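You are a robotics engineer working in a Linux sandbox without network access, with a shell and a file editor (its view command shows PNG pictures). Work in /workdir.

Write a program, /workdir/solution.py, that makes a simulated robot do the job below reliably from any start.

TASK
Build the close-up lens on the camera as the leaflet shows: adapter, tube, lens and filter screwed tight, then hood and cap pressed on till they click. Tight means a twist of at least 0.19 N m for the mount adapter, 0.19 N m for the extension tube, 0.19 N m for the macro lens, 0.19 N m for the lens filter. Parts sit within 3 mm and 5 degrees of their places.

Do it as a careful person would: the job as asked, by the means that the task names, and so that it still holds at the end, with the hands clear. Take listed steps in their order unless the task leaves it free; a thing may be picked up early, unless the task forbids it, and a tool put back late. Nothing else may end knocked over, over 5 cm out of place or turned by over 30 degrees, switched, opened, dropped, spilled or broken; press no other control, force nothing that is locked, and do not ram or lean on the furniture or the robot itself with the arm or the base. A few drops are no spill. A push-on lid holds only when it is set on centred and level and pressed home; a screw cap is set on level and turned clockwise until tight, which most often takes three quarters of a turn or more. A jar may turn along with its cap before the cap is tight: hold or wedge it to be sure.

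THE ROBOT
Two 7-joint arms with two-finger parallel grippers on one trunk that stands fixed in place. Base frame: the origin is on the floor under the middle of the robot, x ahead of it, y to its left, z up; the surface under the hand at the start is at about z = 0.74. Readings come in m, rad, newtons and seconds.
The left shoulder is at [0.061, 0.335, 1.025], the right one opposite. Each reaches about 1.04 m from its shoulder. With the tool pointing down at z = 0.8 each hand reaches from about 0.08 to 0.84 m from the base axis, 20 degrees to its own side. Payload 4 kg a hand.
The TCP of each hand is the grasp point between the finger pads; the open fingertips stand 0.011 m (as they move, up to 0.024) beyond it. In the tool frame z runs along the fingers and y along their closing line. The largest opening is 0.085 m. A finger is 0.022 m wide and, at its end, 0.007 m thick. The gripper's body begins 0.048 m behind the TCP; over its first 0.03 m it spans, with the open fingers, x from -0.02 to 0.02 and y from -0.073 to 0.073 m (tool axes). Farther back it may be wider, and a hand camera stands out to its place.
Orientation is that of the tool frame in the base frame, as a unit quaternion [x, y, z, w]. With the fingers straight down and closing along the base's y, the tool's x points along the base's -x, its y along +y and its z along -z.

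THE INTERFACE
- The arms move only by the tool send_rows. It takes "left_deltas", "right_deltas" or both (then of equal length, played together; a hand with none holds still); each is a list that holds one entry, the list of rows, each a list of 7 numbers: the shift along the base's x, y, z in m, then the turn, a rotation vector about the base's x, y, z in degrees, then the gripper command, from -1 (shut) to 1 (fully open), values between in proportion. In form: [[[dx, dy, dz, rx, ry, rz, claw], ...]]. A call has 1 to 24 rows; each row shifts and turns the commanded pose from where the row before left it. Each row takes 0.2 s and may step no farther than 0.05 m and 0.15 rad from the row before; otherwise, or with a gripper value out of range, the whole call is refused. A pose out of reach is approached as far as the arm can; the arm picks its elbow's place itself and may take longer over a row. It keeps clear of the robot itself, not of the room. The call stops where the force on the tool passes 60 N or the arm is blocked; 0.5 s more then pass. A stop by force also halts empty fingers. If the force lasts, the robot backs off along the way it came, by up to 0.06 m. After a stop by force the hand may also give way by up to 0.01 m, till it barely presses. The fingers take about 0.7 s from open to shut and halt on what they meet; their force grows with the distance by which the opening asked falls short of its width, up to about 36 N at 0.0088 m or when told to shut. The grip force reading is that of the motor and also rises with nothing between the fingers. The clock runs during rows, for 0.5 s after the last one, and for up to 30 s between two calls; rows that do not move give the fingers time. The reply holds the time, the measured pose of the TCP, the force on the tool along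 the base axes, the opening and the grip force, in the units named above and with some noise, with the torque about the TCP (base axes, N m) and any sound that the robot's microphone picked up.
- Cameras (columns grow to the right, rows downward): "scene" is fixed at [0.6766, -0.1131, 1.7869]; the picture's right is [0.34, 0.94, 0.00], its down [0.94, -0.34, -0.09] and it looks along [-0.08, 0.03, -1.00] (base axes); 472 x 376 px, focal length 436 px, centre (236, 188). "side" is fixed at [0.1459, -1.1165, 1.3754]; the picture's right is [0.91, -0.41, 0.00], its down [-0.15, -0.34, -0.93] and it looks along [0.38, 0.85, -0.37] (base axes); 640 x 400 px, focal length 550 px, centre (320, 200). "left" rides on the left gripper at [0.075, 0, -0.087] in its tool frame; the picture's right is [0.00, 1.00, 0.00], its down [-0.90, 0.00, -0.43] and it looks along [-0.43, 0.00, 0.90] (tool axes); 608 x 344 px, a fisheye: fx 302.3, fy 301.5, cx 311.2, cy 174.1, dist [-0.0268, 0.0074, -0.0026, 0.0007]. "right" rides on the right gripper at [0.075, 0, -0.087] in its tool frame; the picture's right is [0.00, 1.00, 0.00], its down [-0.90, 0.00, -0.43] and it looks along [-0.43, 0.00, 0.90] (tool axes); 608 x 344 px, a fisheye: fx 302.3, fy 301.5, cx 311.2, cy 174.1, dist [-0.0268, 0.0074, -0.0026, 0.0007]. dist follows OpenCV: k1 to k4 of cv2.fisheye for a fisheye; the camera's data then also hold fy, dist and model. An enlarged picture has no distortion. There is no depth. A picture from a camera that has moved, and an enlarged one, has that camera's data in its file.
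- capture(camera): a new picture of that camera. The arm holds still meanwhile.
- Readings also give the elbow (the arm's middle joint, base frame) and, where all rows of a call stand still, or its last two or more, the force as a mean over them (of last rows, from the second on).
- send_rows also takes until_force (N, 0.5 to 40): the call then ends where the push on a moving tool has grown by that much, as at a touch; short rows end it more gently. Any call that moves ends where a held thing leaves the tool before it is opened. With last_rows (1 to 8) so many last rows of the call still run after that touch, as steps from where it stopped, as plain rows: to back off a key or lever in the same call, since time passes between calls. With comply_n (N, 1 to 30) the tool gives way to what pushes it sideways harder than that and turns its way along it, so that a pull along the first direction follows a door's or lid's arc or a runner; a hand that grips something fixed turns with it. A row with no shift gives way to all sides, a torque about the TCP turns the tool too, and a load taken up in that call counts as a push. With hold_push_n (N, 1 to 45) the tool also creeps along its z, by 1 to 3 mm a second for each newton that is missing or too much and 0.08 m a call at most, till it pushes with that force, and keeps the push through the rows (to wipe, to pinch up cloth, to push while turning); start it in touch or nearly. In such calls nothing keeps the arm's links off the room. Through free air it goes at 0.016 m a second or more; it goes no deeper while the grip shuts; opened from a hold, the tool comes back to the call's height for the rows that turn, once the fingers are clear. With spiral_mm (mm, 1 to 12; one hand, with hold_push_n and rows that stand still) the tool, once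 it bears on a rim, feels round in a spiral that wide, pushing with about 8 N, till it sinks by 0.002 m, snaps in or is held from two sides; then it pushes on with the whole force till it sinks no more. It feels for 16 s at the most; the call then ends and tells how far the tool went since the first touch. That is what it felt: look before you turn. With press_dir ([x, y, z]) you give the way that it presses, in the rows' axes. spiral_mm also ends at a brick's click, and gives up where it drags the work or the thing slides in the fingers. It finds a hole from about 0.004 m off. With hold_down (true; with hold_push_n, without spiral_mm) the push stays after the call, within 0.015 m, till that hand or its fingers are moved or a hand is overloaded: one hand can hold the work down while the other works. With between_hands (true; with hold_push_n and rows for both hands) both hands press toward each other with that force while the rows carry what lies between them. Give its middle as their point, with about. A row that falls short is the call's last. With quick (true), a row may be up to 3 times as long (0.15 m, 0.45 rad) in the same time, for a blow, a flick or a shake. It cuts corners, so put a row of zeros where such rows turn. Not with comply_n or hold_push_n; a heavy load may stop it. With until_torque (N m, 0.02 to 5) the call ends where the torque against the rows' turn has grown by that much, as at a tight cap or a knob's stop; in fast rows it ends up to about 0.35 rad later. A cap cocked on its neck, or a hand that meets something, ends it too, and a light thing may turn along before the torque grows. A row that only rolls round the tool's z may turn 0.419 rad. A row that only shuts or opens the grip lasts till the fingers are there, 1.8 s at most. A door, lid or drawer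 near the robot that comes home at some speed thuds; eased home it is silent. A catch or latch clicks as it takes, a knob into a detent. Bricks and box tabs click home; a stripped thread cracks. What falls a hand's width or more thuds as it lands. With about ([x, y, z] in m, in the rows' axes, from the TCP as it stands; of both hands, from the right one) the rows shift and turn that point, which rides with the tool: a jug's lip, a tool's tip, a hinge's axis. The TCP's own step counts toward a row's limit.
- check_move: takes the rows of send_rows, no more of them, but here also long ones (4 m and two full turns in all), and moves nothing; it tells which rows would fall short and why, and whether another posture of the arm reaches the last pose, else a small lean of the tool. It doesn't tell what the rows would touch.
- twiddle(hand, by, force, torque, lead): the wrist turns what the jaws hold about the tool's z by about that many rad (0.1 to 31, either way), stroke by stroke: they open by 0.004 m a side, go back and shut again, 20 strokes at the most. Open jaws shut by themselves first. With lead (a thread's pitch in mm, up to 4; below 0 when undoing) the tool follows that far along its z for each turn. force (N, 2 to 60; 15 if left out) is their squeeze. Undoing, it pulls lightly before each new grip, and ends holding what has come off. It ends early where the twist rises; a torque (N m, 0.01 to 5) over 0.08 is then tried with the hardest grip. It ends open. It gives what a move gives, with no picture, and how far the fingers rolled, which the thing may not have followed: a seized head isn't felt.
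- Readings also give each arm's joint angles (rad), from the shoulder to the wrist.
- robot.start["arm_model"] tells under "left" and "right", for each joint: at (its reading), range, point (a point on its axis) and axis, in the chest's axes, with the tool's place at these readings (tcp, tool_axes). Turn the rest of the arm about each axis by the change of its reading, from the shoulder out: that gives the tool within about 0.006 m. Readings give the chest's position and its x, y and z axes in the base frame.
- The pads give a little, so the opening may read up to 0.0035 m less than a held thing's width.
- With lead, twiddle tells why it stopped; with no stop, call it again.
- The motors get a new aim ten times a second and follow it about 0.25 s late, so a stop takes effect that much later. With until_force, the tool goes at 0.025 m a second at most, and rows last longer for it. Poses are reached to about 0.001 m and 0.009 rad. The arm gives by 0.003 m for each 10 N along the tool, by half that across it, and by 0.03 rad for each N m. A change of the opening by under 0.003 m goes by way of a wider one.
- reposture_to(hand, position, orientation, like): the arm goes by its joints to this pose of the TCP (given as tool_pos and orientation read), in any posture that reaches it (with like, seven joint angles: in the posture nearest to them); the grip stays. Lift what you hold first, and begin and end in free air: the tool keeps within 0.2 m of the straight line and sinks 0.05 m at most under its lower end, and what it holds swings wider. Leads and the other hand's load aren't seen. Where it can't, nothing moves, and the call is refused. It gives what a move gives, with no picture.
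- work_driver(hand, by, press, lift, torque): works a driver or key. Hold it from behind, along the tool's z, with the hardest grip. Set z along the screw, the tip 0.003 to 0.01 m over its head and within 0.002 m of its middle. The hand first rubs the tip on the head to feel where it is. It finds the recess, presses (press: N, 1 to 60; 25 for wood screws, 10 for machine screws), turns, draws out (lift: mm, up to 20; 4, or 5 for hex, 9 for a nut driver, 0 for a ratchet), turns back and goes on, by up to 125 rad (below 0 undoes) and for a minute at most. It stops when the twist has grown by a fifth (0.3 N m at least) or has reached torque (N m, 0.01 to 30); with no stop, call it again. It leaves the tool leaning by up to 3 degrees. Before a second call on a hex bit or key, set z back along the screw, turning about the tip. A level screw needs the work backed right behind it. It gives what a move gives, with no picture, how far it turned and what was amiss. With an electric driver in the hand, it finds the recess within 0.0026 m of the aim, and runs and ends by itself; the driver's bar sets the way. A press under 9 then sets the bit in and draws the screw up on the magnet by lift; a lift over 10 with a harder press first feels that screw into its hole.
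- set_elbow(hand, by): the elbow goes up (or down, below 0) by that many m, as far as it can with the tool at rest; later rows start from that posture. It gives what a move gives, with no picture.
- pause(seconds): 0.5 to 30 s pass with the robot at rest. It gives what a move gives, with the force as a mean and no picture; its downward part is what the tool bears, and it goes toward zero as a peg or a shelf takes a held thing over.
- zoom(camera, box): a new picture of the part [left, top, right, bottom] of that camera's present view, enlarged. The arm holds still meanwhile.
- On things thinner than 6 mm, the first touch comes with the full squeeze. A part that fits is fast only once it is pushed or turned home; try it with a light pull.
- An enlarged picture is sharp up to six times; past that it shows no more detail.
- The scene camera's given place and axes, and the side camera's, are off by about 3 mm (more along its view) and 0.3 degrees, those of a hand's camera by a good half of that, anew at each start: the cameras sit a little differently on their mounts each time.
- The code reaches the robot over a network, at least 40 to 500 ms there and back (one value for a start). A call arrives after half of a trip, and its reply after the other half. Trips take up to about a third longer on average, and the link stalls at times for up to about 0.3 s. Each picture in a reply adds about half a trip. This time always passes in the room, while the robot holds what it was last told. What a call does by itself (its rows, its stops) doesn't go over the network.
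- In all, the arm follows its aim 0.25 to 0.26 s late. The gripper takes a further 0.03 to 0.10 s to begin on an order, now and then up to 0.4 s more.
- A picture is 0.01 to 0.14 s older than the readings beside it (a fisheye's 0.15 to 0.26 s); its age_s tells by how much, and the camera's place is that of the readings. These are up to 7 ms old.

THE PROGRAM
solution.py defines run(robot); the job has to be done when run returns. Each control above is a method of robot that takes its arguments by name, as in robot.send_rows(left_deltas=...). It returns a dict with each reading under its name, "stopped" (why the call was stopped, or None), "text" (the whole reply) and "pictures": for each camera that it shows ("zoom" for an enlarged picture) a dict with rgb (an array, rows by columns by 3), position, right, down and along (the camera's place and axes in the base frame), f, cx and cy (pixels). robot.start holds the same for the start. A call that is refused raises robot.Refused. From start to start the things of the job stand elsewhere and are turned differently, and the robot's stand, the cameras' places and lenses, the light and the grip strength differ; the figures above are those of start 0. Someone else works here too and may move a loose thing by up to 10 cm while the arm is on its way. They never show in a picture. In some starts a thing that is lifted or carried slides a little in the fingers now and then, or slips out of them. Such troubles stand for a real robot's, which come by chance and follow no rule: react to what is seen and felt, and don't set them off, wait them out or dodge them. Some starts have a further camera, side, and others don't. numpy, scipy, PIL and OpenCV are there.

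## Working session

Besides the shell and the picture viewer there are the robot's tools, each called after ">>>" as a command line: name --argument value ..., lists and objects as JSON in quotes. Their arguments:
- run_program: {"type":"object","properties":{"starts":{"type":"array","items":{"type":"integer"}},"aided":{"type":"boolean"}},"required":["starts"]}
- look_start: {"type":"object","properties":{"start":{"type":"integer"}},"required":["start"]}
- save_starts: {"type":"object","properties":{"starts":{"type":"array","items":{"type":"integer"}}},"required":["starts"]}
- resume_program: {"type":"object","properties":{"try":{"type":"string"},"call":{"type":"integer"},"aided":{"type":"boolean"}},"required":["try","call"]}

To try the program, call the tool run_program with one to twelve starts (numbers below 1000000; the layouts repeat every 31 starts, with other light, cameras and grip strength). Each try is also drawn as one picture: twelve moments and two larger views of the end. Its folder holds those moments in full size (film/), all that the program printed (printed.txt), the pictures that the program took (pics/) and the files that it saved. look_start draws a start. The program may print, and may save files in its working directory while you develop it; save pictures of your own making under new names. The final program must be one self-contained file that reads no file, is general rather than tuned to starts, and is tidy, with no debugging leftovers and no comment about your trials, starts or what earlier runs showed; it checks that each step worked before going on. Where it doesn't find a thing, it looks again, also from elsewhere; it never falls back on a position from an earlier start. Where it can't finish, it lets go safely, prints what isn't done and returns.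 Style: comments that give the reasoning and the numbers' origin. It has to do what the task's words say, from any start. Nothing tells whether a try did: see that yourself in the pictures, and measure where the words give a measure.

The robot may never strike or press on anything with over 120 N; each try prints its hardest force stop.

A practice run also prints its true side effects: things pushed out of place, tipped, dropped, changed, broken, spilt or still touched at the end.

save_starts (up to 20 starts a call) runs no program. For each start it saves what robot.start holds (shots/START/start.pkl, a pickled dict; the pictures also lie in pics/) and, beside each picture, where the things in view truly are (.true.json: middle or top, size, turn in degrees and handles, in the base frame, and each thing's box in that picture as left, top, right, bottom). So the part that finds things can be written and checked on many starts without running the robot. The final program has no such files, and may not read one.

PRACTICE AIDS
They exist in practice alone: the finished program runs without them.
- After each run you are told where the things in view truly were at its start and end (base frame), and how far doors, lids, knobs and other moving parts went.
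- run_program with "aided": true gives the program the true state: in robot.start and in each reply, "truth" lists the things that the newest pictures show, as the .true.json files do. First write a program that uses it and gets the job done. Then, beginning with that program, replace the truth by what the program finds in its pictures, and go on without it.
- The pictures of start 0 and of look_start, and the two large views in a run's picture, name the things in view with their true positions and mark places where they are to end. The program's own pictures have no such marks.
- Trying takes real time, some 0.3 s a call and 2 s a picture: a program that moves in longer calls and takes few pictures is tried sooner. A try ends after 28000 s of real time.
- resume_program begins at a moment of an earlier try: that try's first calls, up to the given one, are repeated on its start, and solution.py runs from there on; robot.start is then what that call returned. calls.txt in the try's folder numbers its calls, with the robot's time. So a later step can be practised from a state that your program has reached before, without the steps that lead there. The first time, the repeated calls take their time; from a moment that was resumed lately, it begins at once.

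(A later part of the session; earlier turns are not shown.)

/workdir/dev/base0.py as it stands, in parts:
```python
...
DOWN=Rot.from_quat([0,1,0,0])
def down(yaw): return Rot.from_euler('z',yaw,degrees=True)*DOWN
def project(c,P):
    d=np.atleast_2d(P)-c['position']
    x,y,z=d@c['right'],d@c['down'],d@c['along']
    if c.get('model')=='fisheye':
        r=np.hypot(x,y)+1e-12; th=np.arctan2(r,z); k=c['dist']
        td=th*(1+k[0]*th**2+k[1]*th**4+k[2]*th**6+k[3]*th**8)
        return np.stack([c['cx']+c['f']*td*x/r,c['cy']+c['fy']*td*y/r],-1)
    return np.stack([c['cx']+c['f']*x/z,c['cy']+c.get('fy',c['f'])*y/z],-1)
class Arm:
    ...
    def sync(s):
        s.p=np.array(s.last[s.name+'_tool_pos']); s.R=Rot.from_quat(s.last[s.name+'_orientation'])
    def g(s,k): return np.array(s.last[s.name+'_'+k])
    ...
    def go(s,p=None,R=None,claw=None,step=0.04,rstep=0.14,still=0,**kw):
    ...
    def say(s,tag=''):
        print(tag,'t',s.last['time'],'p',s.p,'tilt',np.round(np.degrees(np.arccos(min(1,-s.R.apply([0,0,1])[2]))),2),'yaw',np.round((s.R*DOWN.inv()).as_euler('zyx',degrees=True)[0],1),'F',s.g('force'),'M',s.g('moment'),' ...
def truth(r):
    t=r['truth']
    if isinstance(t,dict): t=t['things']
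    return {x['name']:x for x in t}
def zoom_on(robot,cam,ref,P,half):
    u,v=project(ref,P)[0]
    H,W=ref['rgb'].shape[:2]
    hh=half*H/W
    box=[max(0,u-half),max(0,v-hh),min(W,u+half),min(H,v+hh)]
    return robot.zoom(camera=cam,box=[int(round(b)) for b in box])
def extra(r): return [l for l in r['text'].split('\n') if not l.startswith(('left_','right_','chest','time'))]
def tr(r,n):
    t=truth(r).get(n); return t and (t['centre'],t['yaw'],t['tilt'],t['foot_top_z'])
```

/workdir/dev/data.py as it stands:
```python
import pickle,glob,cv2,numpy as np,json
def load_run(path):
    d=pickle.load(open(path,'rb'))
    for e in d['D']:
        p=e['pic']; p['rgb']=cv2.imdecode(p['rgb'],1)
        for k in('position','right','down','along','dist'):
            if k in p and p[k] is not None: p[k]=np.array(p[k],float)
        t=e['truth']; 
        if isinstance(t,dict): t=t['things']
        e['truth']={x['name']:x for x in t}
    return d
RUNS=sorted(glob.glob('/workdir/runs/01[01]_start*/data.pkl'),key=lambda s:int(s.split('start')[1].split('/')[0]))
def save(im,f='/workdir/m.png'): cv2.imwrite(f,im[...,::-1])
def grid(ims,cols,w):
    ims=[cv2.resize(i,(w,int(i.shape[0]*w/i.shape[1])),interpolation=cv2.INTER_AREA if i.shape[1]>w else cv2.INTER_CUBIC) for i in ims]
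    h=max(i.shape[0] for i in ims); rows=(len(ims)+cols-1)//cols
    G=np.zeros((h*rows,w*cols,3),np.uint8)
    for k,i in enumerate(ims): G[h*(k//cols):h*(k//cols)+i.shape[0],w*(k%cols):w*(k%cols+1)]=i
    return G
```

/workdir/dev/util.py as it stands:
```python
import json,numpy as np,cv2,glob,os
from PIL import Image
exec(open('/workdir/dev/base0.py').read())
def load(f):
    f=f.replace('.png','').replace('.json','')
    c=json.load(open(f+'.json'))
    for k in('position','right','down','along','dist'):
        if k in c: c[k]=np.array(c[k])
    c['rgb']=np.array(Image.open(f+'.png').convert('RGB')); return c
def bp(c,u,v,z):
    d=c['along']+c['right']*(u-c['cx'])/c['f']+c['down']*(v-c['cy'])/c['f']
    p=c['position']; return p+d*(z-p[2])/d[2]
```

View /workdir/m.png

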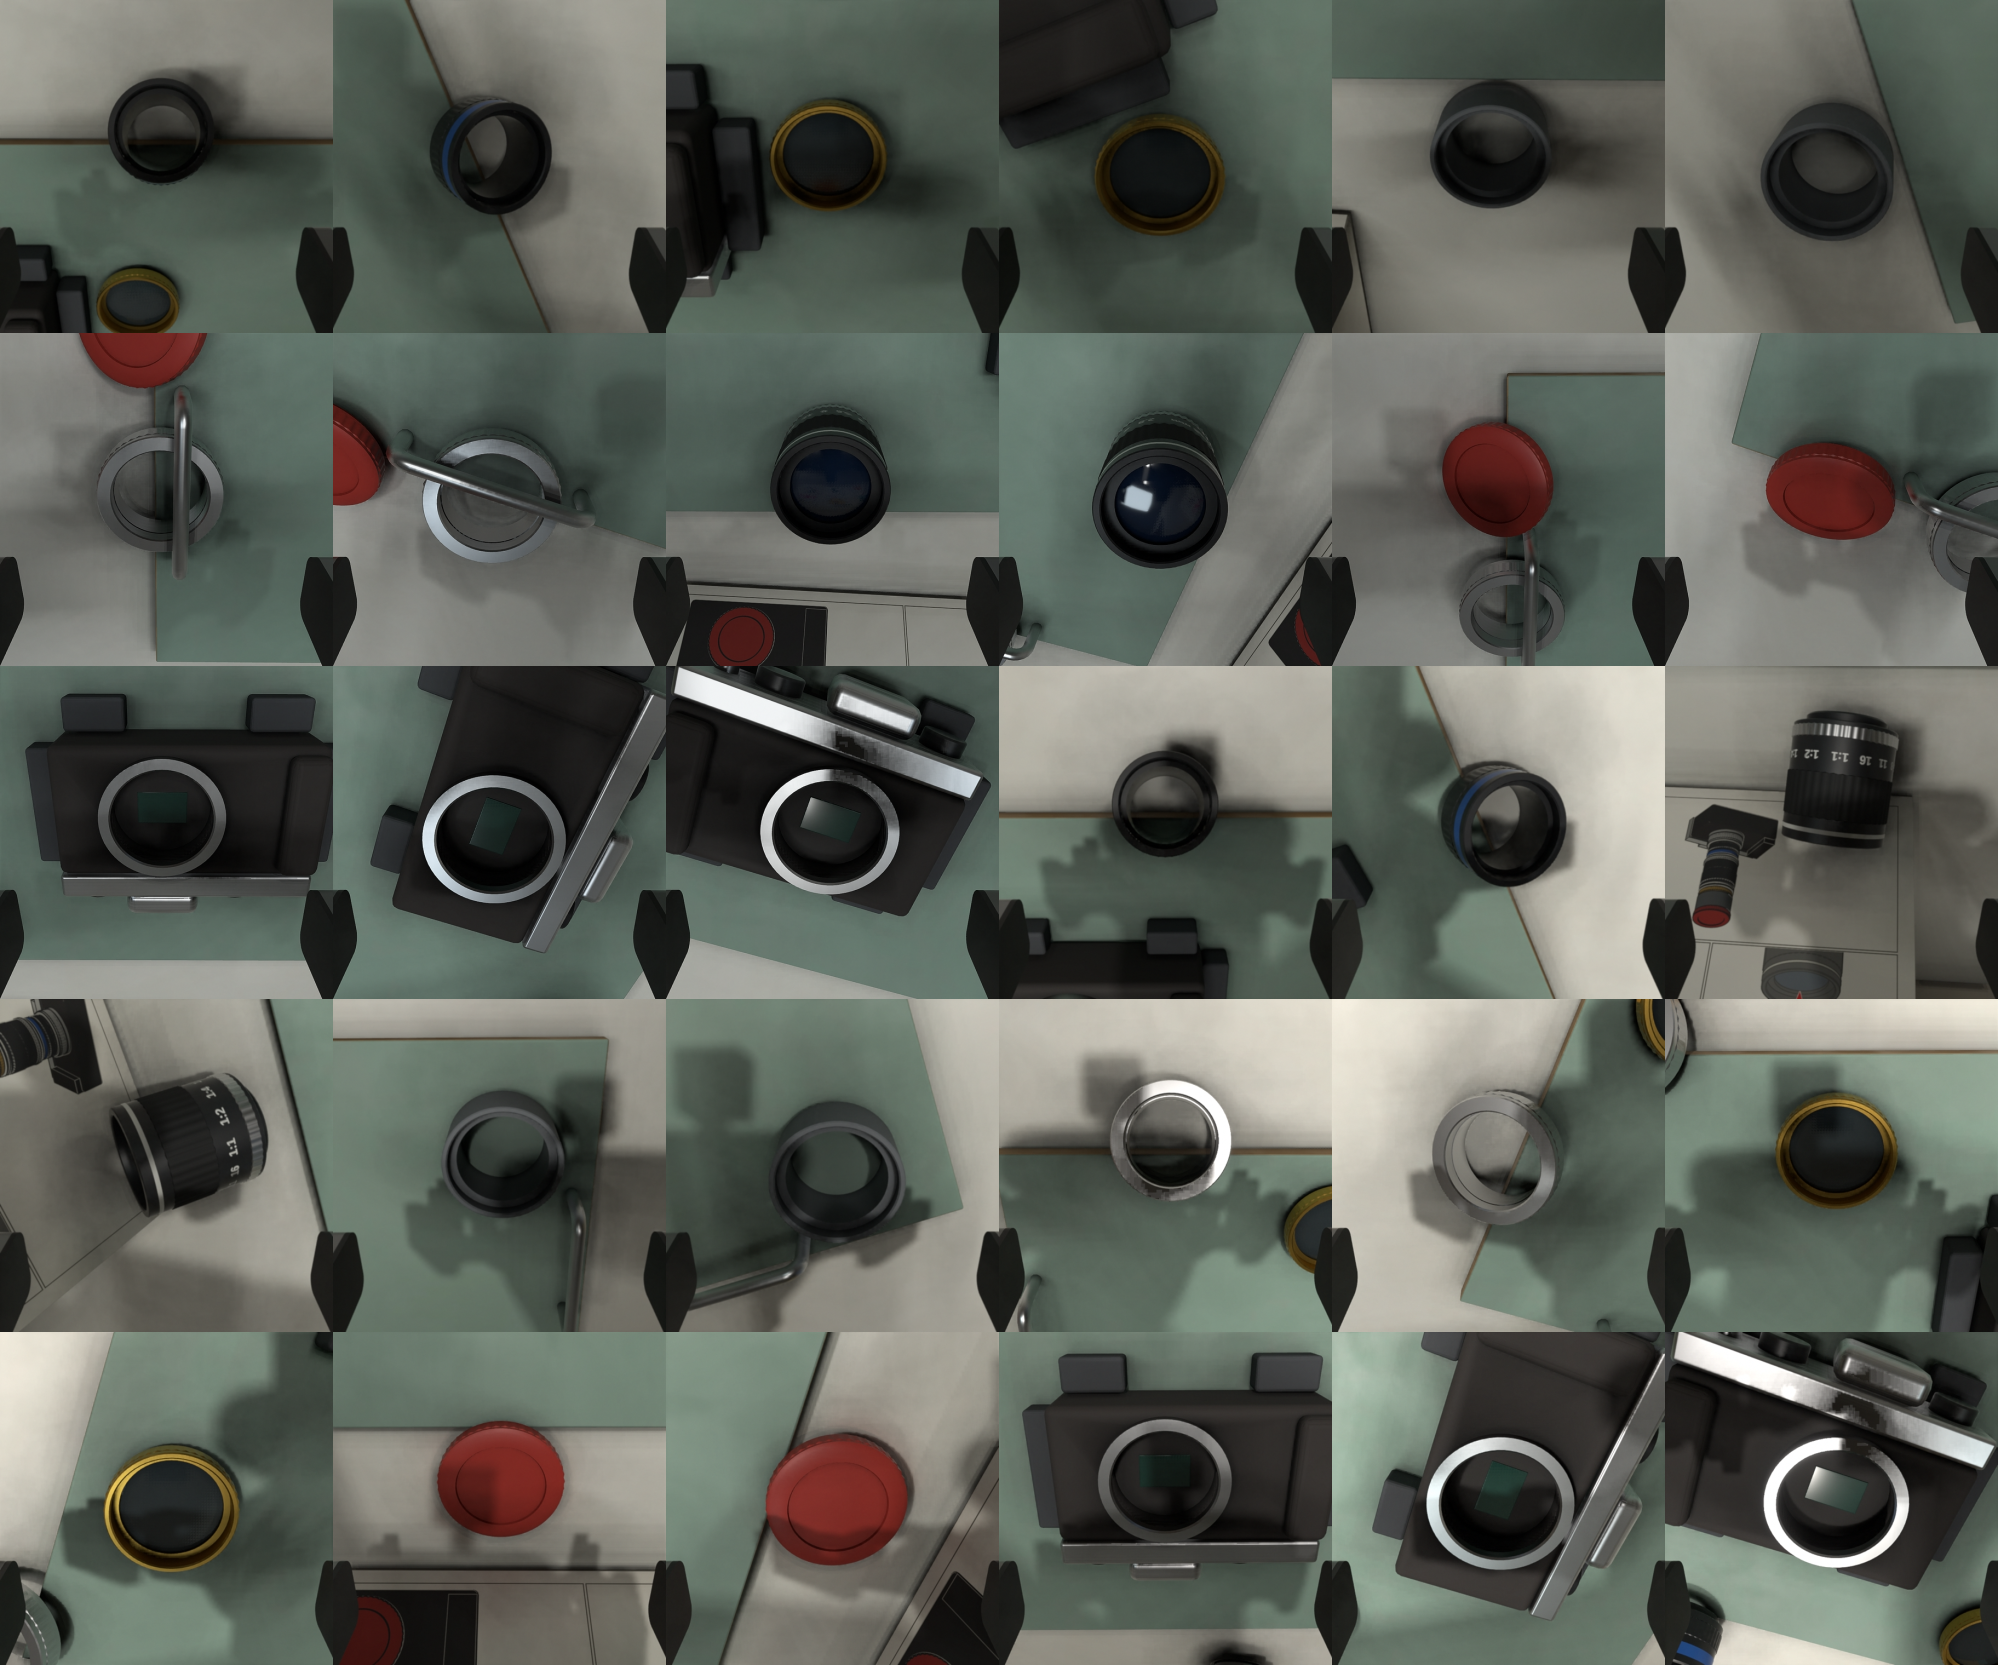

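```bash
cd /workdir && cat > dev/layouts.py <<'E'
import json,pickle,glob,numpy as np
def layout(s):
    th={}
    for f in sorted(glob.glob(f'/workdir/shots/{s}/pics/*.true.json')):
        for t in json.load(open(f))['things']: th[t['name']]=t
    return th
if __name__=='__main__':
  for s in list(range(33))+[40]:
    th=layout(s); st=pickle.load(open(f'/workdir/shots/{s}/start.pkl','rb'))
    b=np.array(th['lens parts board']['centre']); m=b[:2]+[-.003,.001]
    sh=np.array([.06,.33*np.sign(m[1])]); d=np.linalg.norm(m-sh)
    out=[round(float(np.hypot(d,z+.3095-1.0247)),3) for z in(0.82,0.87,0.92,0.96)]
    parts=' '.join('%s(%d,%d,%d)'%(n.split()[-1][:3],(t['centre'][0]-b[0])*1000,(t['centre'][1]-b[1])*1000,t['tilt']) for n,t in th.items() if n.split()[-1] in('adapter','tube','lens','filter','hood','cap'))
    print(s,b[:2],out,parts,st['chest position'])
E
python dev/layouts.py; python -c "
import pickle
st=pickle.load(open('/workdir/shots/0/start.pkl','rb'))
print(st.keys()); import pprint; pprint.pprint(st['arm_model']['right'],width=200,compact=True)"
```

```text
0 [ 0.65 -0.07] [0.651, 0.661, 0.674, 0.687] ada(-108,-70,0) tub(4,245,0) len(19,-183,0) fil(-77,110,0) hoo(107,-6,0) cap(99,-90,0) [-0.0001, 0.0001, 1.0247]
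1 [ 0.65 -0.12] [0.633, 0.643, 0.657, 0.67] ada(100,-101,0) tub(-14,-136,0) len(109,45,0) fil(-99,75,0) hoo(-17,228,0) cap(-87,-304,27) [0.0001, -0.0002, 1.0246]
2 [0.6  0.08] [0.601, 0.612, 0.626, 0.641] ada(-148,6,0) tub(114,-84,0) len(-40,-139,0) fil(128,200,23) hoo(132,4,23) cap(114,-182,0) [-0.0, -0.0, 1.0249]
3 [ 0.7  -0.12] [0.679, 0.689, 0.702, 0.714] ada(20,-108,0) tub(-130,269,30) len(146,57,8) fil(-179,84,0) hoo(-2,148,0) cap(21,-237,0) [-0.0001, 0.0, 1.0249]
4 [0.65 0.13] [0.629, 0.639, 0.653, 0.666] ada(41,-293,0) tub(93,172,0) len(-70,-289,0) fil(-77,-120,0) hoo(-86,-1,0) cap(33,-110,0) [0.0001, -0.0, 1.0249]
5 [ 0.6  -0.02] [0.629, 0.64, 0.653, 0.667] ada(-143,165,8) tub(97,274,0) len(47,-155,0) fil(-34,219,0) hoo(140,134,17) cap(-55,-112,0) [0.0, 0.0001, 1.0247]
6 [ 0.6  -0.07] [0.606, 0.617, 0.631, 0.645] ada(-99,-101,0) tub(-139,184,18) len(106,-150,0) fil(42,203,0) hoo(108,-10,0) cap(9,-186,0) [0.0002, -0.0002, 1.0248]
7 [0.65 0.03] [0.667, 0.677, 0.69, 0.703] ada(-15,-105,0) tub(-136,143,22) len(-106,-69,0) fil(130,3,22) hoo(-98,27,0) cap(70,-172,0) [0.0001, -0.0001, 1.0248]
8 [0.6  0.08] [0.601, 0.612, 0.626, 0.641] ada(46,-294,0) tub(-149,56,0) len(-155,-24,0) fil(-74,201,0) hoo(131,-3,24) cap(85,-178,0) [-0.0001, 0.0001, 1.0247]
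9 [ 0.6  -0.12] [0.586, 0.597, 0.612, 0.627] ada(-115,-40,0) tub(-81,314,24) len(175,-51,59) fil(46,118,0) hoo(47,250,0) cap(132,-207,19) [-0.0001, 0.0001, 1.0248]
10 [ 0.65 -0.07] [0.651, 0.661, 0.674, 0.687] ada(-150,-162,0) tub(109,-101,0) len(-100,19,0) fil(-124,274,28) hoo(101,201,0) cap(-112,-78,0) [-0.0, -0.0, 1.0248]
11 [ 0.6  -0.02] [0.629, 0.64, 0.653, 0.667] ada(144,-81,8) tub(-139,63,18) len(-41,-252,0) fil(-124,176,29) hoo(-95,291,0) cap(-57,-122,0) [-0.0, -0.0001, 1.0248]
12 [0.6  0.08] [0.601, 0.612, 0.626, 0.641] ada(-132,-127,20) tub(143,247,9) len(-146,-227,17) fil(-11,188,0) hoo(106,111,0) cap(37,-135,0) [-0.0, 0.0001, 1.0246]
13 [ 0.6  -0.02] [0.629, 0.64, 0.653, 0.667] ada(-130,-209,23) tub(-131,53,28) len(172,48,59) fil(-78,-121,0) hoo(-70,251,0) cap(145,-161,7) [-0.0001, 0.0001, 1.0247]
14 [0.6  0.08] [0.601, 0.612, 0.626, 0.641] ada(49,-186,0) tub(77,262,0) len(-114,-208,0) fil(-53,341,0) hoo(-107,72,0) cap(-101,-84,0) [0.0, 0.0, 1.0249]
15 [0.65 0.08] [0.646, 0.656, 0.67, 0.683] ada(21,168,0) tub(110,-93,0) len(-25,-225,0) fil(28,249,0) hoo(137,208,19) cap(-145,-40,7) [-0.0001, -0.0, 1.0248]
16 [ 0.65 -0.02] [0.673, 0.682, 0.695, 0.708] ada(-28,-240,0) tub(-135,186,23) len(90,-97,0) fil(74,123,0) hoo(-10,128,0) cap(-96,53,0) [-0.0002, -0.0, 1.0248]
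17 [ 0.65 -0.02] [0.673, 0.682, 0.695, 0.708] ada(2,-297,0) tub(-131,141,29) len(77,-150,0) fil(-13,125,0) hoo(150,194,0) cap(-72,-304,27) [-0.0001, -0.0, 1.0247]
18 [ 0.65 -0.07] [0.651, 0.661, 0.674, 0.687] ada(-6,159,0) tub(79,171,0) len(99,-155,0) fil(-191,-205,0) hoo(145,38,8) cap(-153,-82,0) [-0.0001, -0.0, 1.025]
19 [0.6  0.08] [0.601, 0.612, 0.626, 0.641] ada(-132,-190,20) tub(132,8,26) len(159,92,55) fil(64,222,0) hoo(-139,194,17) cap(-5,-223,0) [-0.0001, -0.0002, 1.0249]
20 [0.6  0.08] [0.601, 0.612, 0.626, 0.641] ada(56,-113,0) tub(136,39,21) len(117,-207,0) fil(-111,95,0) hoo(-158,-24,0) cap(139,-71,16) [0.0002, -0.0, 1.0249]
21 [0.6  0.08] [0.601, 0.612, 0.626, 0.641] ada(0,-239,0) tub(133,113,25) len(84,-130,0) fil(-19,187,0) hoo(-67,316,20) cap(-132,-2,19) [0.0001, -0.0, 1.0248]
22 [ 0.6  -0.12] [0.586, 0.597, 0.612, 0.627] ada(-150,-108,0) tub(-70,202,0) len(164,-10,70) fil(2,-190,0) hoo(53,125,0) cap(-93,5,0) [-0.0001, 0.0, 1.0248]
23 [0.6  0.03] [0.624, 0.634, 0.648, 0.662] ada(111,-1,0) tub(95,235,0) len(85,-213,0) fil(-125,89,28) hoo(17,126,0) cap(-123,-28,29) [0.0001, 0.0001, 1.0248]
24 [ 0.65 -0.02] [0.673, 0.682, 0.695, 0.708] ada(-155,-97,0) tub(140,-39,18) len(-110,0,0) fil(109,75,0) hoo(-96,160,0) cap(-4,-110,0) [0.0001, 0.0, 1.0247]
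25 [ 0.65 -0.02] [0.673, 0.682, 0.695, 0.708] ada(139,-126,17) tub(-1,216,0) len(-97,-57,0) fil(-110,86,0) hoo(-87,241,0) cap(-145,-164,7) [0.0003, 0.0001, 1.0245]
26 [0.65 0.13] [0.629, 0.639, 0.653, 0.666] ada(-126,-255,27) tub(132,208,26) len(153,-237,90) fil(-139,149,16) hoo(-99,32,0) cap(-12,-171,0) [0.0002, 0.0, 1.025]
27 [0.65 0.03] [0.667, 0.677, 0.69, 0.703] ada(-144,-92,8) tub(12,243,0) len(107,109,0) fil(105,-40,0) hoo(-118,23,0) cap(-146,-213,7) [-0.0, 0.0001, 1.0249]
28 [ 0.7  -0.12] [0.679, 0.689, 0.702, 0.714] ada(-154,-97,0) tub(-142,41,9) len(31,-244,0) fil(-5,122,0) hoo(-94,280,0) cap(113,-149,0) [0.0001, 0.0001, 1.0248]
29 [0.65 0.03] [0.667, 0.677, 0.69, 0.703] ada(-80,158,0) tub(119,192,0) len(49,-228,0) fil(108,114,0) hoo(111,2,0) cap(-100,47,0) [-0.0002, -0.0, 1.0247]
30 [0.6  0.08] [0.601, 0.612, 0.626, 0.641] ada(125,50,30) tub(80,250,0) len(-4,-253,0) fil(90,-117,0) hoo(-112,60,0) cap(-141,-81,15) [0.0002, 0.0001, 1.0247]
31 [ 0.65 -0.07] [0.651, 0.661, 0.674, 0.687] ada(-108,-70,0) tub(4,245,0) len(19,-183,0) fil(-77,110,0) hoo(107,-6,0) cap(99,-90,0) [-0.0001, -0.0, 1.0248]
32 [ 0.65 -0.12] [0.633, 0.643, 0.657, 0.67] ada(100,-101,0) tub(-14,-136,0) len(109,45,0) fil(-99,75,0) hoo(-17,228,0) cap(-87,-304,27) [0.0, -0.0001, 1.0248]
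40 [ 0.6  -0.12] [0.586, 0.597, 0.612, 0.627] ada(-115,-40,0) tub(-81,313,24) len(174,-51,59) fil(46,117,0) hoo(47,250,0) cap(132,-207,19) [0.0, 0.0001, 1.0248]
dict_keys(['stopped', 'text', 'time', 'left_tool_pos', 'left_orientation', 'left_force', 'left_moment', 'left_grip_width', 'left_gripper_force', 'left_joint angles', 'left_elbow', 'right_tool_pos', 'right_orientation', 'right_force', 'right_moment', 'right_grip_width', 'right_gripper_force', 'right_joint angles', 'right_elbow', 'chest position', 'chest axes', 'pictures', 'arm_model'])
{'at': [-0.65904, 0.5688, -1.32226, 1.5221, 0.55187, 1.47882, 2.46615],
 'axis': [[0.0, 0.0, 1.0], [0.6123, 0.7906, 0.0], [-0.4258, 0.3298, -0.8426], [-0.4951, 0.6945, 0.522], [-0.7772, -0.6226, 0.0912], [-0.6252, 0.7805, -0.0002], [-0.0006, -0.0003, 1.0]],
 'point': [[0.06, -0.33, -0.1284], [0.0567, -0.3343, 0.0], [0.1424, -0.4087, 0.1773], [0.2288, -0.4736, 0.3579], [0.3876, -0.3394, 0.3422], [0.4699, -0.2733, 0.3325], [0.4699, -0.2732, 0.165]],
 'range': [[-3.05433, 3.05433], [-2.19911, 2.19911], [-3.05433, 3.05433], [0.03491, 2.53073], [-3.05433, 3.05433], [-2.04204, 2.04204], [-3.05433, 3.05433]],
 'slides': [False, False, False, False, False, False, False],
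 'tcp': [0.47, -0.2731, 0.023],
 'tool_axes': [[-1.0, 0.0001, -0.0006], [0.0001, 1.0, 0.0003], [0.0006, 0.0003, -1.0]]}
```

```bash
cd /workdir && python -c "
import sys; sys.path.insert(0,'dev')
from data import *; from layouts import layout
exec(open('dev/util.py').read())
ims=[]
for s in (4,8,17,35):
  if s>32: continue
  th=layout(s); c=np.array(th['mount adapter']['centre']); print(s,th['mount adapter'],th['lens parts board'])
  for cam in('scene','side','right','left'):
    try: p=load(f'shots/{s}/pics/000_{cam}.png')
    except Exception as e: ims.append(np.zeros((50,50,3),np.uint8)); continue
    u,v=project(p,c)[0]; d=np.linalg.norm(c-p['position']); h=0.085*p['f']/d
    M=np.array([[200/h,0,200-u*200/h],[0,200/h,200-v*200/h]])
    ims.append(cv2.warpAffine(p['rgb'],M,(400,400),flags=cv2.INTER_CUBIC))
save(grid(ims,4,400))
"
```

```text
4 {'name': 'mount adapter', 'centre': [0.692, -0.163, 0.76], 'size': [0.056, 0.056, 0.019], 'yaw': 43.0, 'tilt': 0, 'foot_top_z': [0.751, 0.77], 'box': [283, 221, 312, 238]} {'name': 'lens parts board', 'centre': [0.65, 0.13, 0.761], 'size': [0.6, 0.24, 0.042], 'yaw': -90.0, 'tilt': 0, 'foot_top_z': [0.74, 0.782], 'box': [61, 222, 378, 400]}
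8 {'name': 'mount adapter', 'centre': [0.646, -0.214, 0.76], 'size': [0.056, 0.056, 0.019], 'yaw': 41.0, 'tilt': 0, 'foot_top_z': [0.751, 0.77], 'box': [290, 193, 317, 209]} {'name': 'lens parts board', 'centre': [0.6, 0.08, 0.761], 'size': [0.6, 0.24, 0.042], 'yaw': -90.0, 'tilt': 0, 'foot_top_z': [0.74, 0.782], 'box': [35, 195, 376, 400]}
17 {'name': 'mount adapter', 'centre': [0.652, -0.317, 0.76], 'size': [0.056, 0.056, 0.019], 'yaw': -4.0, 'tilt': 0, 'foot_top_z': [0.751, 0.77], 'box': [327, 233, 356, 247]} {'name': 'lens parts board', 'centre': [0.65, -0.02, 0.761], 'size': [0.6, 0.24, 0.042], 'yaw': -90.0, 'tilt': 0, 'foot_top_z': [0.74, 0.782], 'box': [138, 230, 403, 400]}
```

View /workdir/m.png

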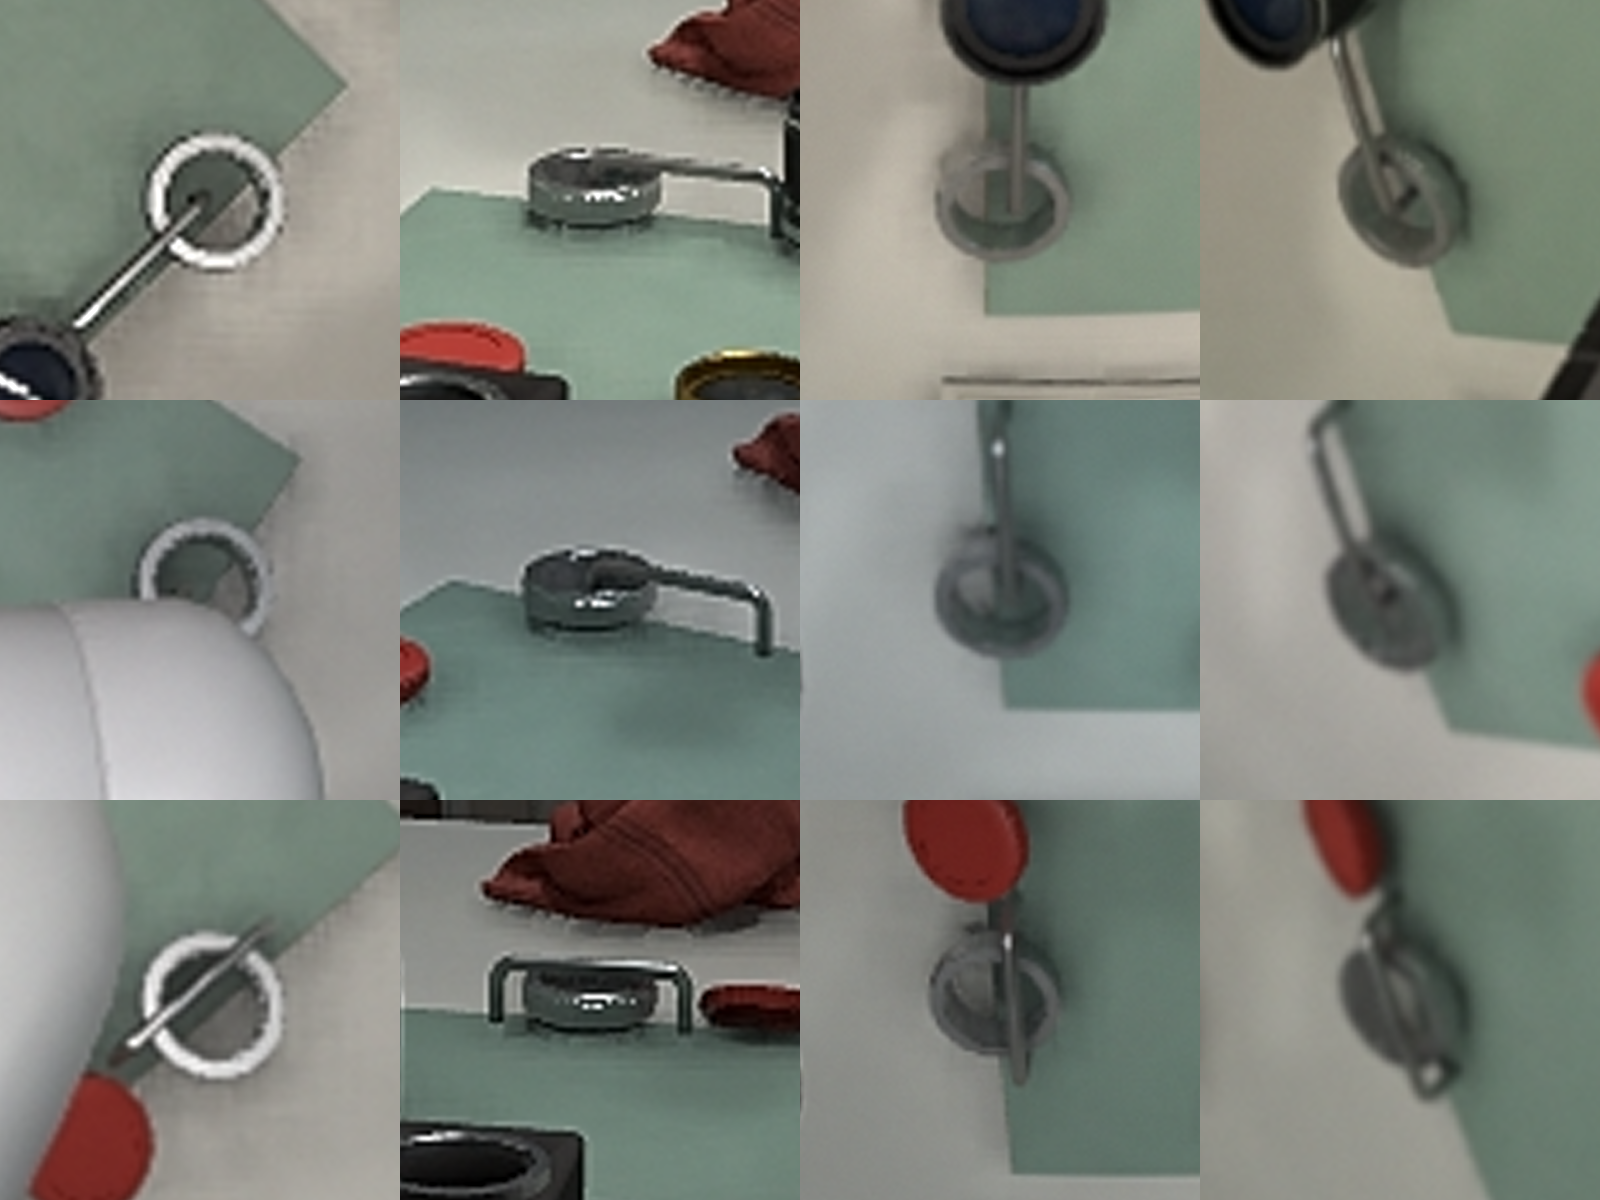

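```bash
cd /workdir && cp solution.py dev/exp_011.py
cat dev/base0.py > solution.py && cat >> solution.py <<'E'
SH={'left':np.array([.06,.33,1.0247]),'right':np.array([.06,-.33,1.0247])}
NAMES=['mount adapter','extension tube','macro lens','lens filter','lens hood','hood cap']
H=dict(zip(NAMES,(.019,.033,.063,.013,.031,.014)))
D=[]
def keep(r,tag,A=None):
    for k,p in r['pictures'].items():
        p=dict(p); p['rgb']=cv2.imencode('.png',p['rgb'])[1]
        D.append(dict(tag=tag,pic=p,truth=r['truth'],hand=A and A.name,p=A and A.p,q=A and A.R.as_quat(),w=A and A.g('grip_width')))
    return r
def snap(robot,A,tag,box=[191,64,431,304]): return keep(robot.zoom(camera=A.name,box=box),tag,A)
def see(robot,A,n):
    for cam in (A.name,'scene','side'):
        r=robot.capture(camera=cam)
        if n in truth(r): return truth(r)[n]
def RX(d): return Rot.from_euler('x',d,degrees=True)
def RY(d): return Rot.from_euler('y',d,degrees=True)
def lean_to(A,c,deg,yaw=None):
    d=c[:2]-SH[A.name][:2]; az=np.arctan2(d[1],d[0])
    return Rot.from_rotvec(np.radians(deg)*np.array([np.sin(az),-np.cos(az),0]))*down(np.degrees(az) if yaw is None else yaw)
def pick(robot,A,n,s,R,d=0.0,lift=True):
    z=R.apply([0,0,1])
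    for k in range(3):
        t=see(robot,A,n); c=np.array(t['centre']); p=np.array([c[0],c[1],t['foot_top_z'][0]+s])+(d-0.020)*z
        if A.p[2]<0.87: A.go([A.p[0],A.p[1],0.88])
        A.go([p[0]-0.06*z[0],p[1]-0.06*z[1],0.88],R,claw=0.75); A.go(p-0.06*z,R,step=0.025,still=2); snap(robot,A,'hover:'+n,A and [191,44,431,284])
        if np.linalg.norm(np.array(see(robot,A,n)['centre'])-c)>0.003: continue
        r=A.go(p,R,step=0.01,until_force=5,still=2)
        c2=np.array(truth(snap(robot,A,'at:'+n))[n]['centre'])
        if np.linalg.norm(c2-c)<0.003: break
        print('moved',c,c2)
    A.rows([[0,0,0,0,0,0,-1]]); A.claw=-1; A.say('shut '+n)
    if lift: A.go([A.p[0],A.p[1],0.87],still=2); snap(robot,A,'held:'+n); A.say('lifted')
    return p
def both(robot,L,R,pl,Rl,pr,Rr):
    n=1
    for A,p,Q in((L,pl,Rl),(R,pr,Rr)): n=max(n,int(np.ceil(np.linalg.norm(p-A.p)/0.045)),int(np.ceil((Q*A.R.inv()).magnitude()/0.14)))
    rows={A.name+'_deltas':[[[*map(float,(p-A.p)/n),*map(float,np.degrees((Q*A.R.inv()).as_rotvec())/n),A.claw]]*n+[[0,0,0,0,0,0,A.claw]]] for A,p,Q in((L,np.array(pl),Rl),(R,np.array(pr),Rr))}
    L.last=R.last=robot.send_rows(**rows); L.sync(); R.sync()
def park(robot,L,R): both(robot,L,R,[0.35,0.45,1.08],down(30),[0.35,-0.45,1.08],down(-30))
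def survey(robot,T,L,R):
    park(robot,L,R); r=keep(robot.capture(camera='scene'),'scene'); b=np.array(T['lens parts board']['centre'])
    for dx,dy in((0,-.2),(0,.2),(-.2,-.15),(-.2,.15)): keep(zoom_on(robot,'scene',r['pictures']['scene'],b+[dx,dy,0],110),'scenezoom')
    for x in (0.48,0.62):
        both(robot,L,R,[x,0.19,1.08],DOWN,[x,-0.19,1.08],DOWN)
        for A in(L,R): keep(robot.zoom(camera=A.name,box=[121,0,501,344]),'survey',A)
    park(robot,L,R)
def calib(robot,T,L,R):
    m=np.array(T['lens parts board']['centre'])+[-.003,.001,.035]
    for A,sg in((L,1),(R,-1)):
        for yaw,back,extra_ in((0,.09,0),(0,.03,20),(90,.03,0),(180,.03,0),(180,.09,20),(90,.09,0)):
            for lean in range(0,30,2):
                Q=lean_to(A,m,lean,sg*yaw); z=Q.apply([0,0,1]); p=m-back*z
                if np.linalg.norm(p-0.3095*z-SH[A.name])<0.715: break
            Q=lean_to(A,m,max(lean,extra_),sg*yaw); z=Q.apply([0,0,1]); p=m-(back+.015)*z
            A.go(p,Q,still=2); snap(robot,A,'calib',[191,44,431,284]); A.say('calib')
        A.go(A.p+[-.05,0,.05]); park(robot,L,R)
def handle(robot,T,L,R):
    n=NAMES[0]; L.go([0.35,0.4,1.05]); pick(robot,R,n,0.008,DOWN,lift=False); p0=R.p.copy()
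    for d in([0,0,.03],[.04,0,.002],[0,-.04,.002],[0,.04,.002]):
        R.go(p0+d,step=0.002,until_force=5); R.say('pull %s'%d); t=truth(snap(robot,R,'pull')); print('   ',t[n],t.get('lens parts board'))
        if not R.last['stopped']: break
        R.go(p0,step=0.005)
    R.rows([[0,0,0,0,0,0,0.7]]); R.claw=.7; R.go(R.p+[0,0,.08])
    calib(robot,T,L,R)
def clicks(robot,T,L,R):
    L.go([0.35,0.4,1.05])
    for n,base,s,d in(('lens hood','lens filter',0.02,0.008),('hood cap','lens hood',0.0095,0.003)):
        c=np.array(T[n]['centre']); Q=lean_to(R,c,14); R.go([0.68,-0.18,0.95],Q); z=Q.apply([0,0,1])
        pick(robot,R,n,s,Q,d); t=see(robot,R,base); top=np.array([*t['centre'][:2],t['foot_top_z'][1]])
        p=top+[0,0,s]+(d-.02)*z
        R.go([p[0],p[1],0.87],Q); R.go(p+[0,0,.004],Q,step=.015,still=2); snap(robot,R,'over:'+n); R.say('over'); print(p)
        r=R.rows([[0,0,-0.002,0,0,0,-1]]*8,until_force=3); R.say('touch'); print('   ',extra(r)[1:],tr(r,n),tr(r,base))
        r=R.rows([[0,0,0,0,0,0,0.75]]); R.claw=.75; R.go(R.p-.03*z,still=2); r=snap(robot,R,'seated:'+n); print('released',tr(r,n),tr(r,base))
        ztop=truth(r)[n]['foot_top_z'][1]
        R.go([*top[:2],ztop+.03],DOWN,claw=0.08 if n=='lens hood' else -0.3,still=4); R.say('above'); snap(robot,R,'above:'+n)
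        r=R.rows([[0,0,-0.002,0,0,0,R.claw]]*10,until_force=3); R.say('touch'); print('   ',tr(r,n))
        for f in (5,8,11,14,17,20,24,28,33,38):
            r=R.rows([[0,0,0,0,0,0,R.claw]]*4,hold_push_n=f); R.say('press%d'%f); print('    ',extra(r)[1:],tr(r,n),tr(r,base))
            if r.get('heard'): break
        R.go(R.p+[0,0,.03]); R.go(claw=.75,still=4); r=snap(robot,R,'pressed:'+n); print(tr(r,n),tr(r,base)); R.go([R.p[0],R.p[1],.9])
def flip(robot,T,L,R,n,spot):
    c=np.array(T[n]['centre']); A,B,sg=(L,R,1) if c[1]>0 else (R,L,-1)
    for lean in range(0,30,2):
        Q=lean_to(A,c,lean); z=Q.apply([0,0,1])
        if np.linalg.norm(c-0.33*z-SH[A.name])<0.715: break
    if lean or T[n]['tilt']: return
    s=max(.007,H[n]-.02); pick(robot,A,n,s,down(sg*90) if 0 else DOWN)
    Qa=RX(-sg*90)*down(sg*90); Qb=RX(sg*90)*down(0); c=np.array([.45,0,.97]); za=Qa.apply([0,0,1])
    pa=c+(H[n]/2-s-.02)*za; pb=c-(H[n]/2-max(.002,H[n]-.025)-.02)*za
    A.go([.45,sg*.1,.97],down(sg*60)); A.go(pa,Qa,still=2); A.say('offer'); print(A.g('joint angles'))
    B.go(pb+.08*za,Qb,claw=.75,still=2); B.say('ready'); print(B.g('joint angles')); r=snap(robot,B,'offer:'+n,[191,44,431,284]); print(tr(r,n),c)
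    B.go(pb,Qb,step=.01,until_force=5,still=2); B.say('around'); print(pb,extra(B.last)); r=snap(robot,B,'around:'+n); robot.capture(camera='scene')
    if A.g('grip_width')>.04:
        B.rows([[0,0,0,0,0,0,-1]]); B.claw=-1; B.say('took'); A.last=B.last; A.say('giver')
    A.rows([[0,0,0,0,0,0,.75]]); A.claw=.75; A.go(A.p-.1*za,step=.02); A.say('left it'); B.go(still=2); r=snap(robot,B,'heldflipped:'+n); print(tr(r,n))
    A.go([.35,sg*.45,1.08],down(sg*30))
    B.go([*spot,.9],DOWN); z=.74+max(.002,H[n]-.025)+.02; B.go([*spot,z+.006],DOWN,step=.03); r=B.rows([[0,0,-.002,0,0,0,-1]]*8,until_force=3); B.say('put')
    B.rows([[0,0,0,0,0,0,.75]]); B.claw=.75; B.go(still=2); r=snap(robot,B,'flipped_at:'+n); print(tr(r,n))
    B.go(B.p+[0,0,.06],still=2); snap(robot,B,'flipped:'+n,[191,44,431,284]); B.go(R=down(-sg*80),still=2); snap(robot,B,'flipped:'+n,[191,44,431,284])
    B.go(B.p+[0,0,.05]); park(robot,L,R); return True
def flips(names):
    def f(robot,T,L,R):
        park(robot,L,R); b=T['lens parts board']['centre']; k=0
        for n in names:
            if flip(robot,T,L,R,n,[b[0]-.21,(-.12,0.,.12)[k]]): k+=1
            if k==2: break
        survey(robot,T,L,R)
    return f
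def lays(names):
    def f(robot,T,L,R):
        park(robot,L,R); b=T['lens parts board']['centre']
        for k,n in enumerate(names):
            c=np.array(T[n]['centre']); A,sg=(L,1) if c[1]>0 else (R,-1)
            Q=RY(-45)*down(sg*180); A.go([.5,sg*.25,1.0],down(sg*90)); A.go([c[0]-.1,c[1],.98],Q); s=H[n]/2+.004
            pick(robot,A,n,s,Q,.006)
            W=Rot.from_euler('z',sg*90,degrees=True)*RY(90); Q2=W*Q; z=Q2.apply([0,0,1]); spot=np.array([b[0]-.22+.0*k,(.08,-.08)[k]*sg,.74+.028])
            A.go([.45,sg*.15,.95],down(sg*200)); p=spot+(.006-.02)*z; A.go(p+[0,0,.08],Q2); A.say('above'); print(A.g('joint angles'))
            A.go(p+[0,0,.006],Q2,step=.03); r=A.rows([[0,0,-.002,0,0,0,-1]]*8,until_force=3); A.say('laid'); print(tr(r,n))
            A.rows([[0,0,0,0,0,0,.75]]); A.claw=.75; A.go(still=2); r=snap(robot,A,'lying_at:'+n); print(tr(r,n))
            A.go(A.p-.06*z,still=2); r=snap(robot,A,'lying:'+n,[191,44,431,284]); print(tr(r,n)); r=robot.pause(seconds=3); print(see(robot,A,n))
            A.go(A.p+[0,0,.1]); A.go([.45,sg*.2,1.0],down(sg*180)); A.go(R=down(sg*90)); park(robot,L,R)
        survey(robot,T,L,R)
    return f
def calsur(robot,T,L,R): survey(robot,T,L,R); calib(robot,T,L,R)
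def run(robot):
    import sys,traceback
    sys.stdout=open('log.txt','w',buffering=1)
    T=truth(robot.start)
    for k in('scene','side'):
        if len(T)<8 and k in robot.start['pictures']: T.update(truth(robot.capture(camera=k)))
    L=Arm(robot,'left'); R=Arm(robot,'right')
    b=np.array(T['lens parts board']['centre']); a=(np.array(T['mount adapter']['centre'])-b)[:2]*1000
    a_,t_,l_,f_,h_,c_=NAMES
    modes={(41,-293):handle,(46,-294):handle,(-108,-70):clicks,(-80,158):flips([a_,c_]),(49,-186):flips([t_,f_,c_]),(-28,-240):flips([h_,c_,a_]),(-155,-97):flips([l_,h_]),(139,-126):flips([t_,l_]),
       (21,168):lays([l_]),(-99,-101):flips([f_,a_]),(-150,-162):calsur,(0,-239):calsur,(144,-81):lays([l_,h_])}
    mode=modes[min(modes,key=lambda k:np.linalg.norm(a-k))]
    try: mode(robot,T,L,R)
    except Exception: traceback.print_exc(file=sys.stdout)
    pickle.dump(dict(T=T,D=D),open('data.pkl','wb'))
E
python -c "import ast;ast.parse(open('/workdir/solution.py').read())"
```

```text
(no output)
```

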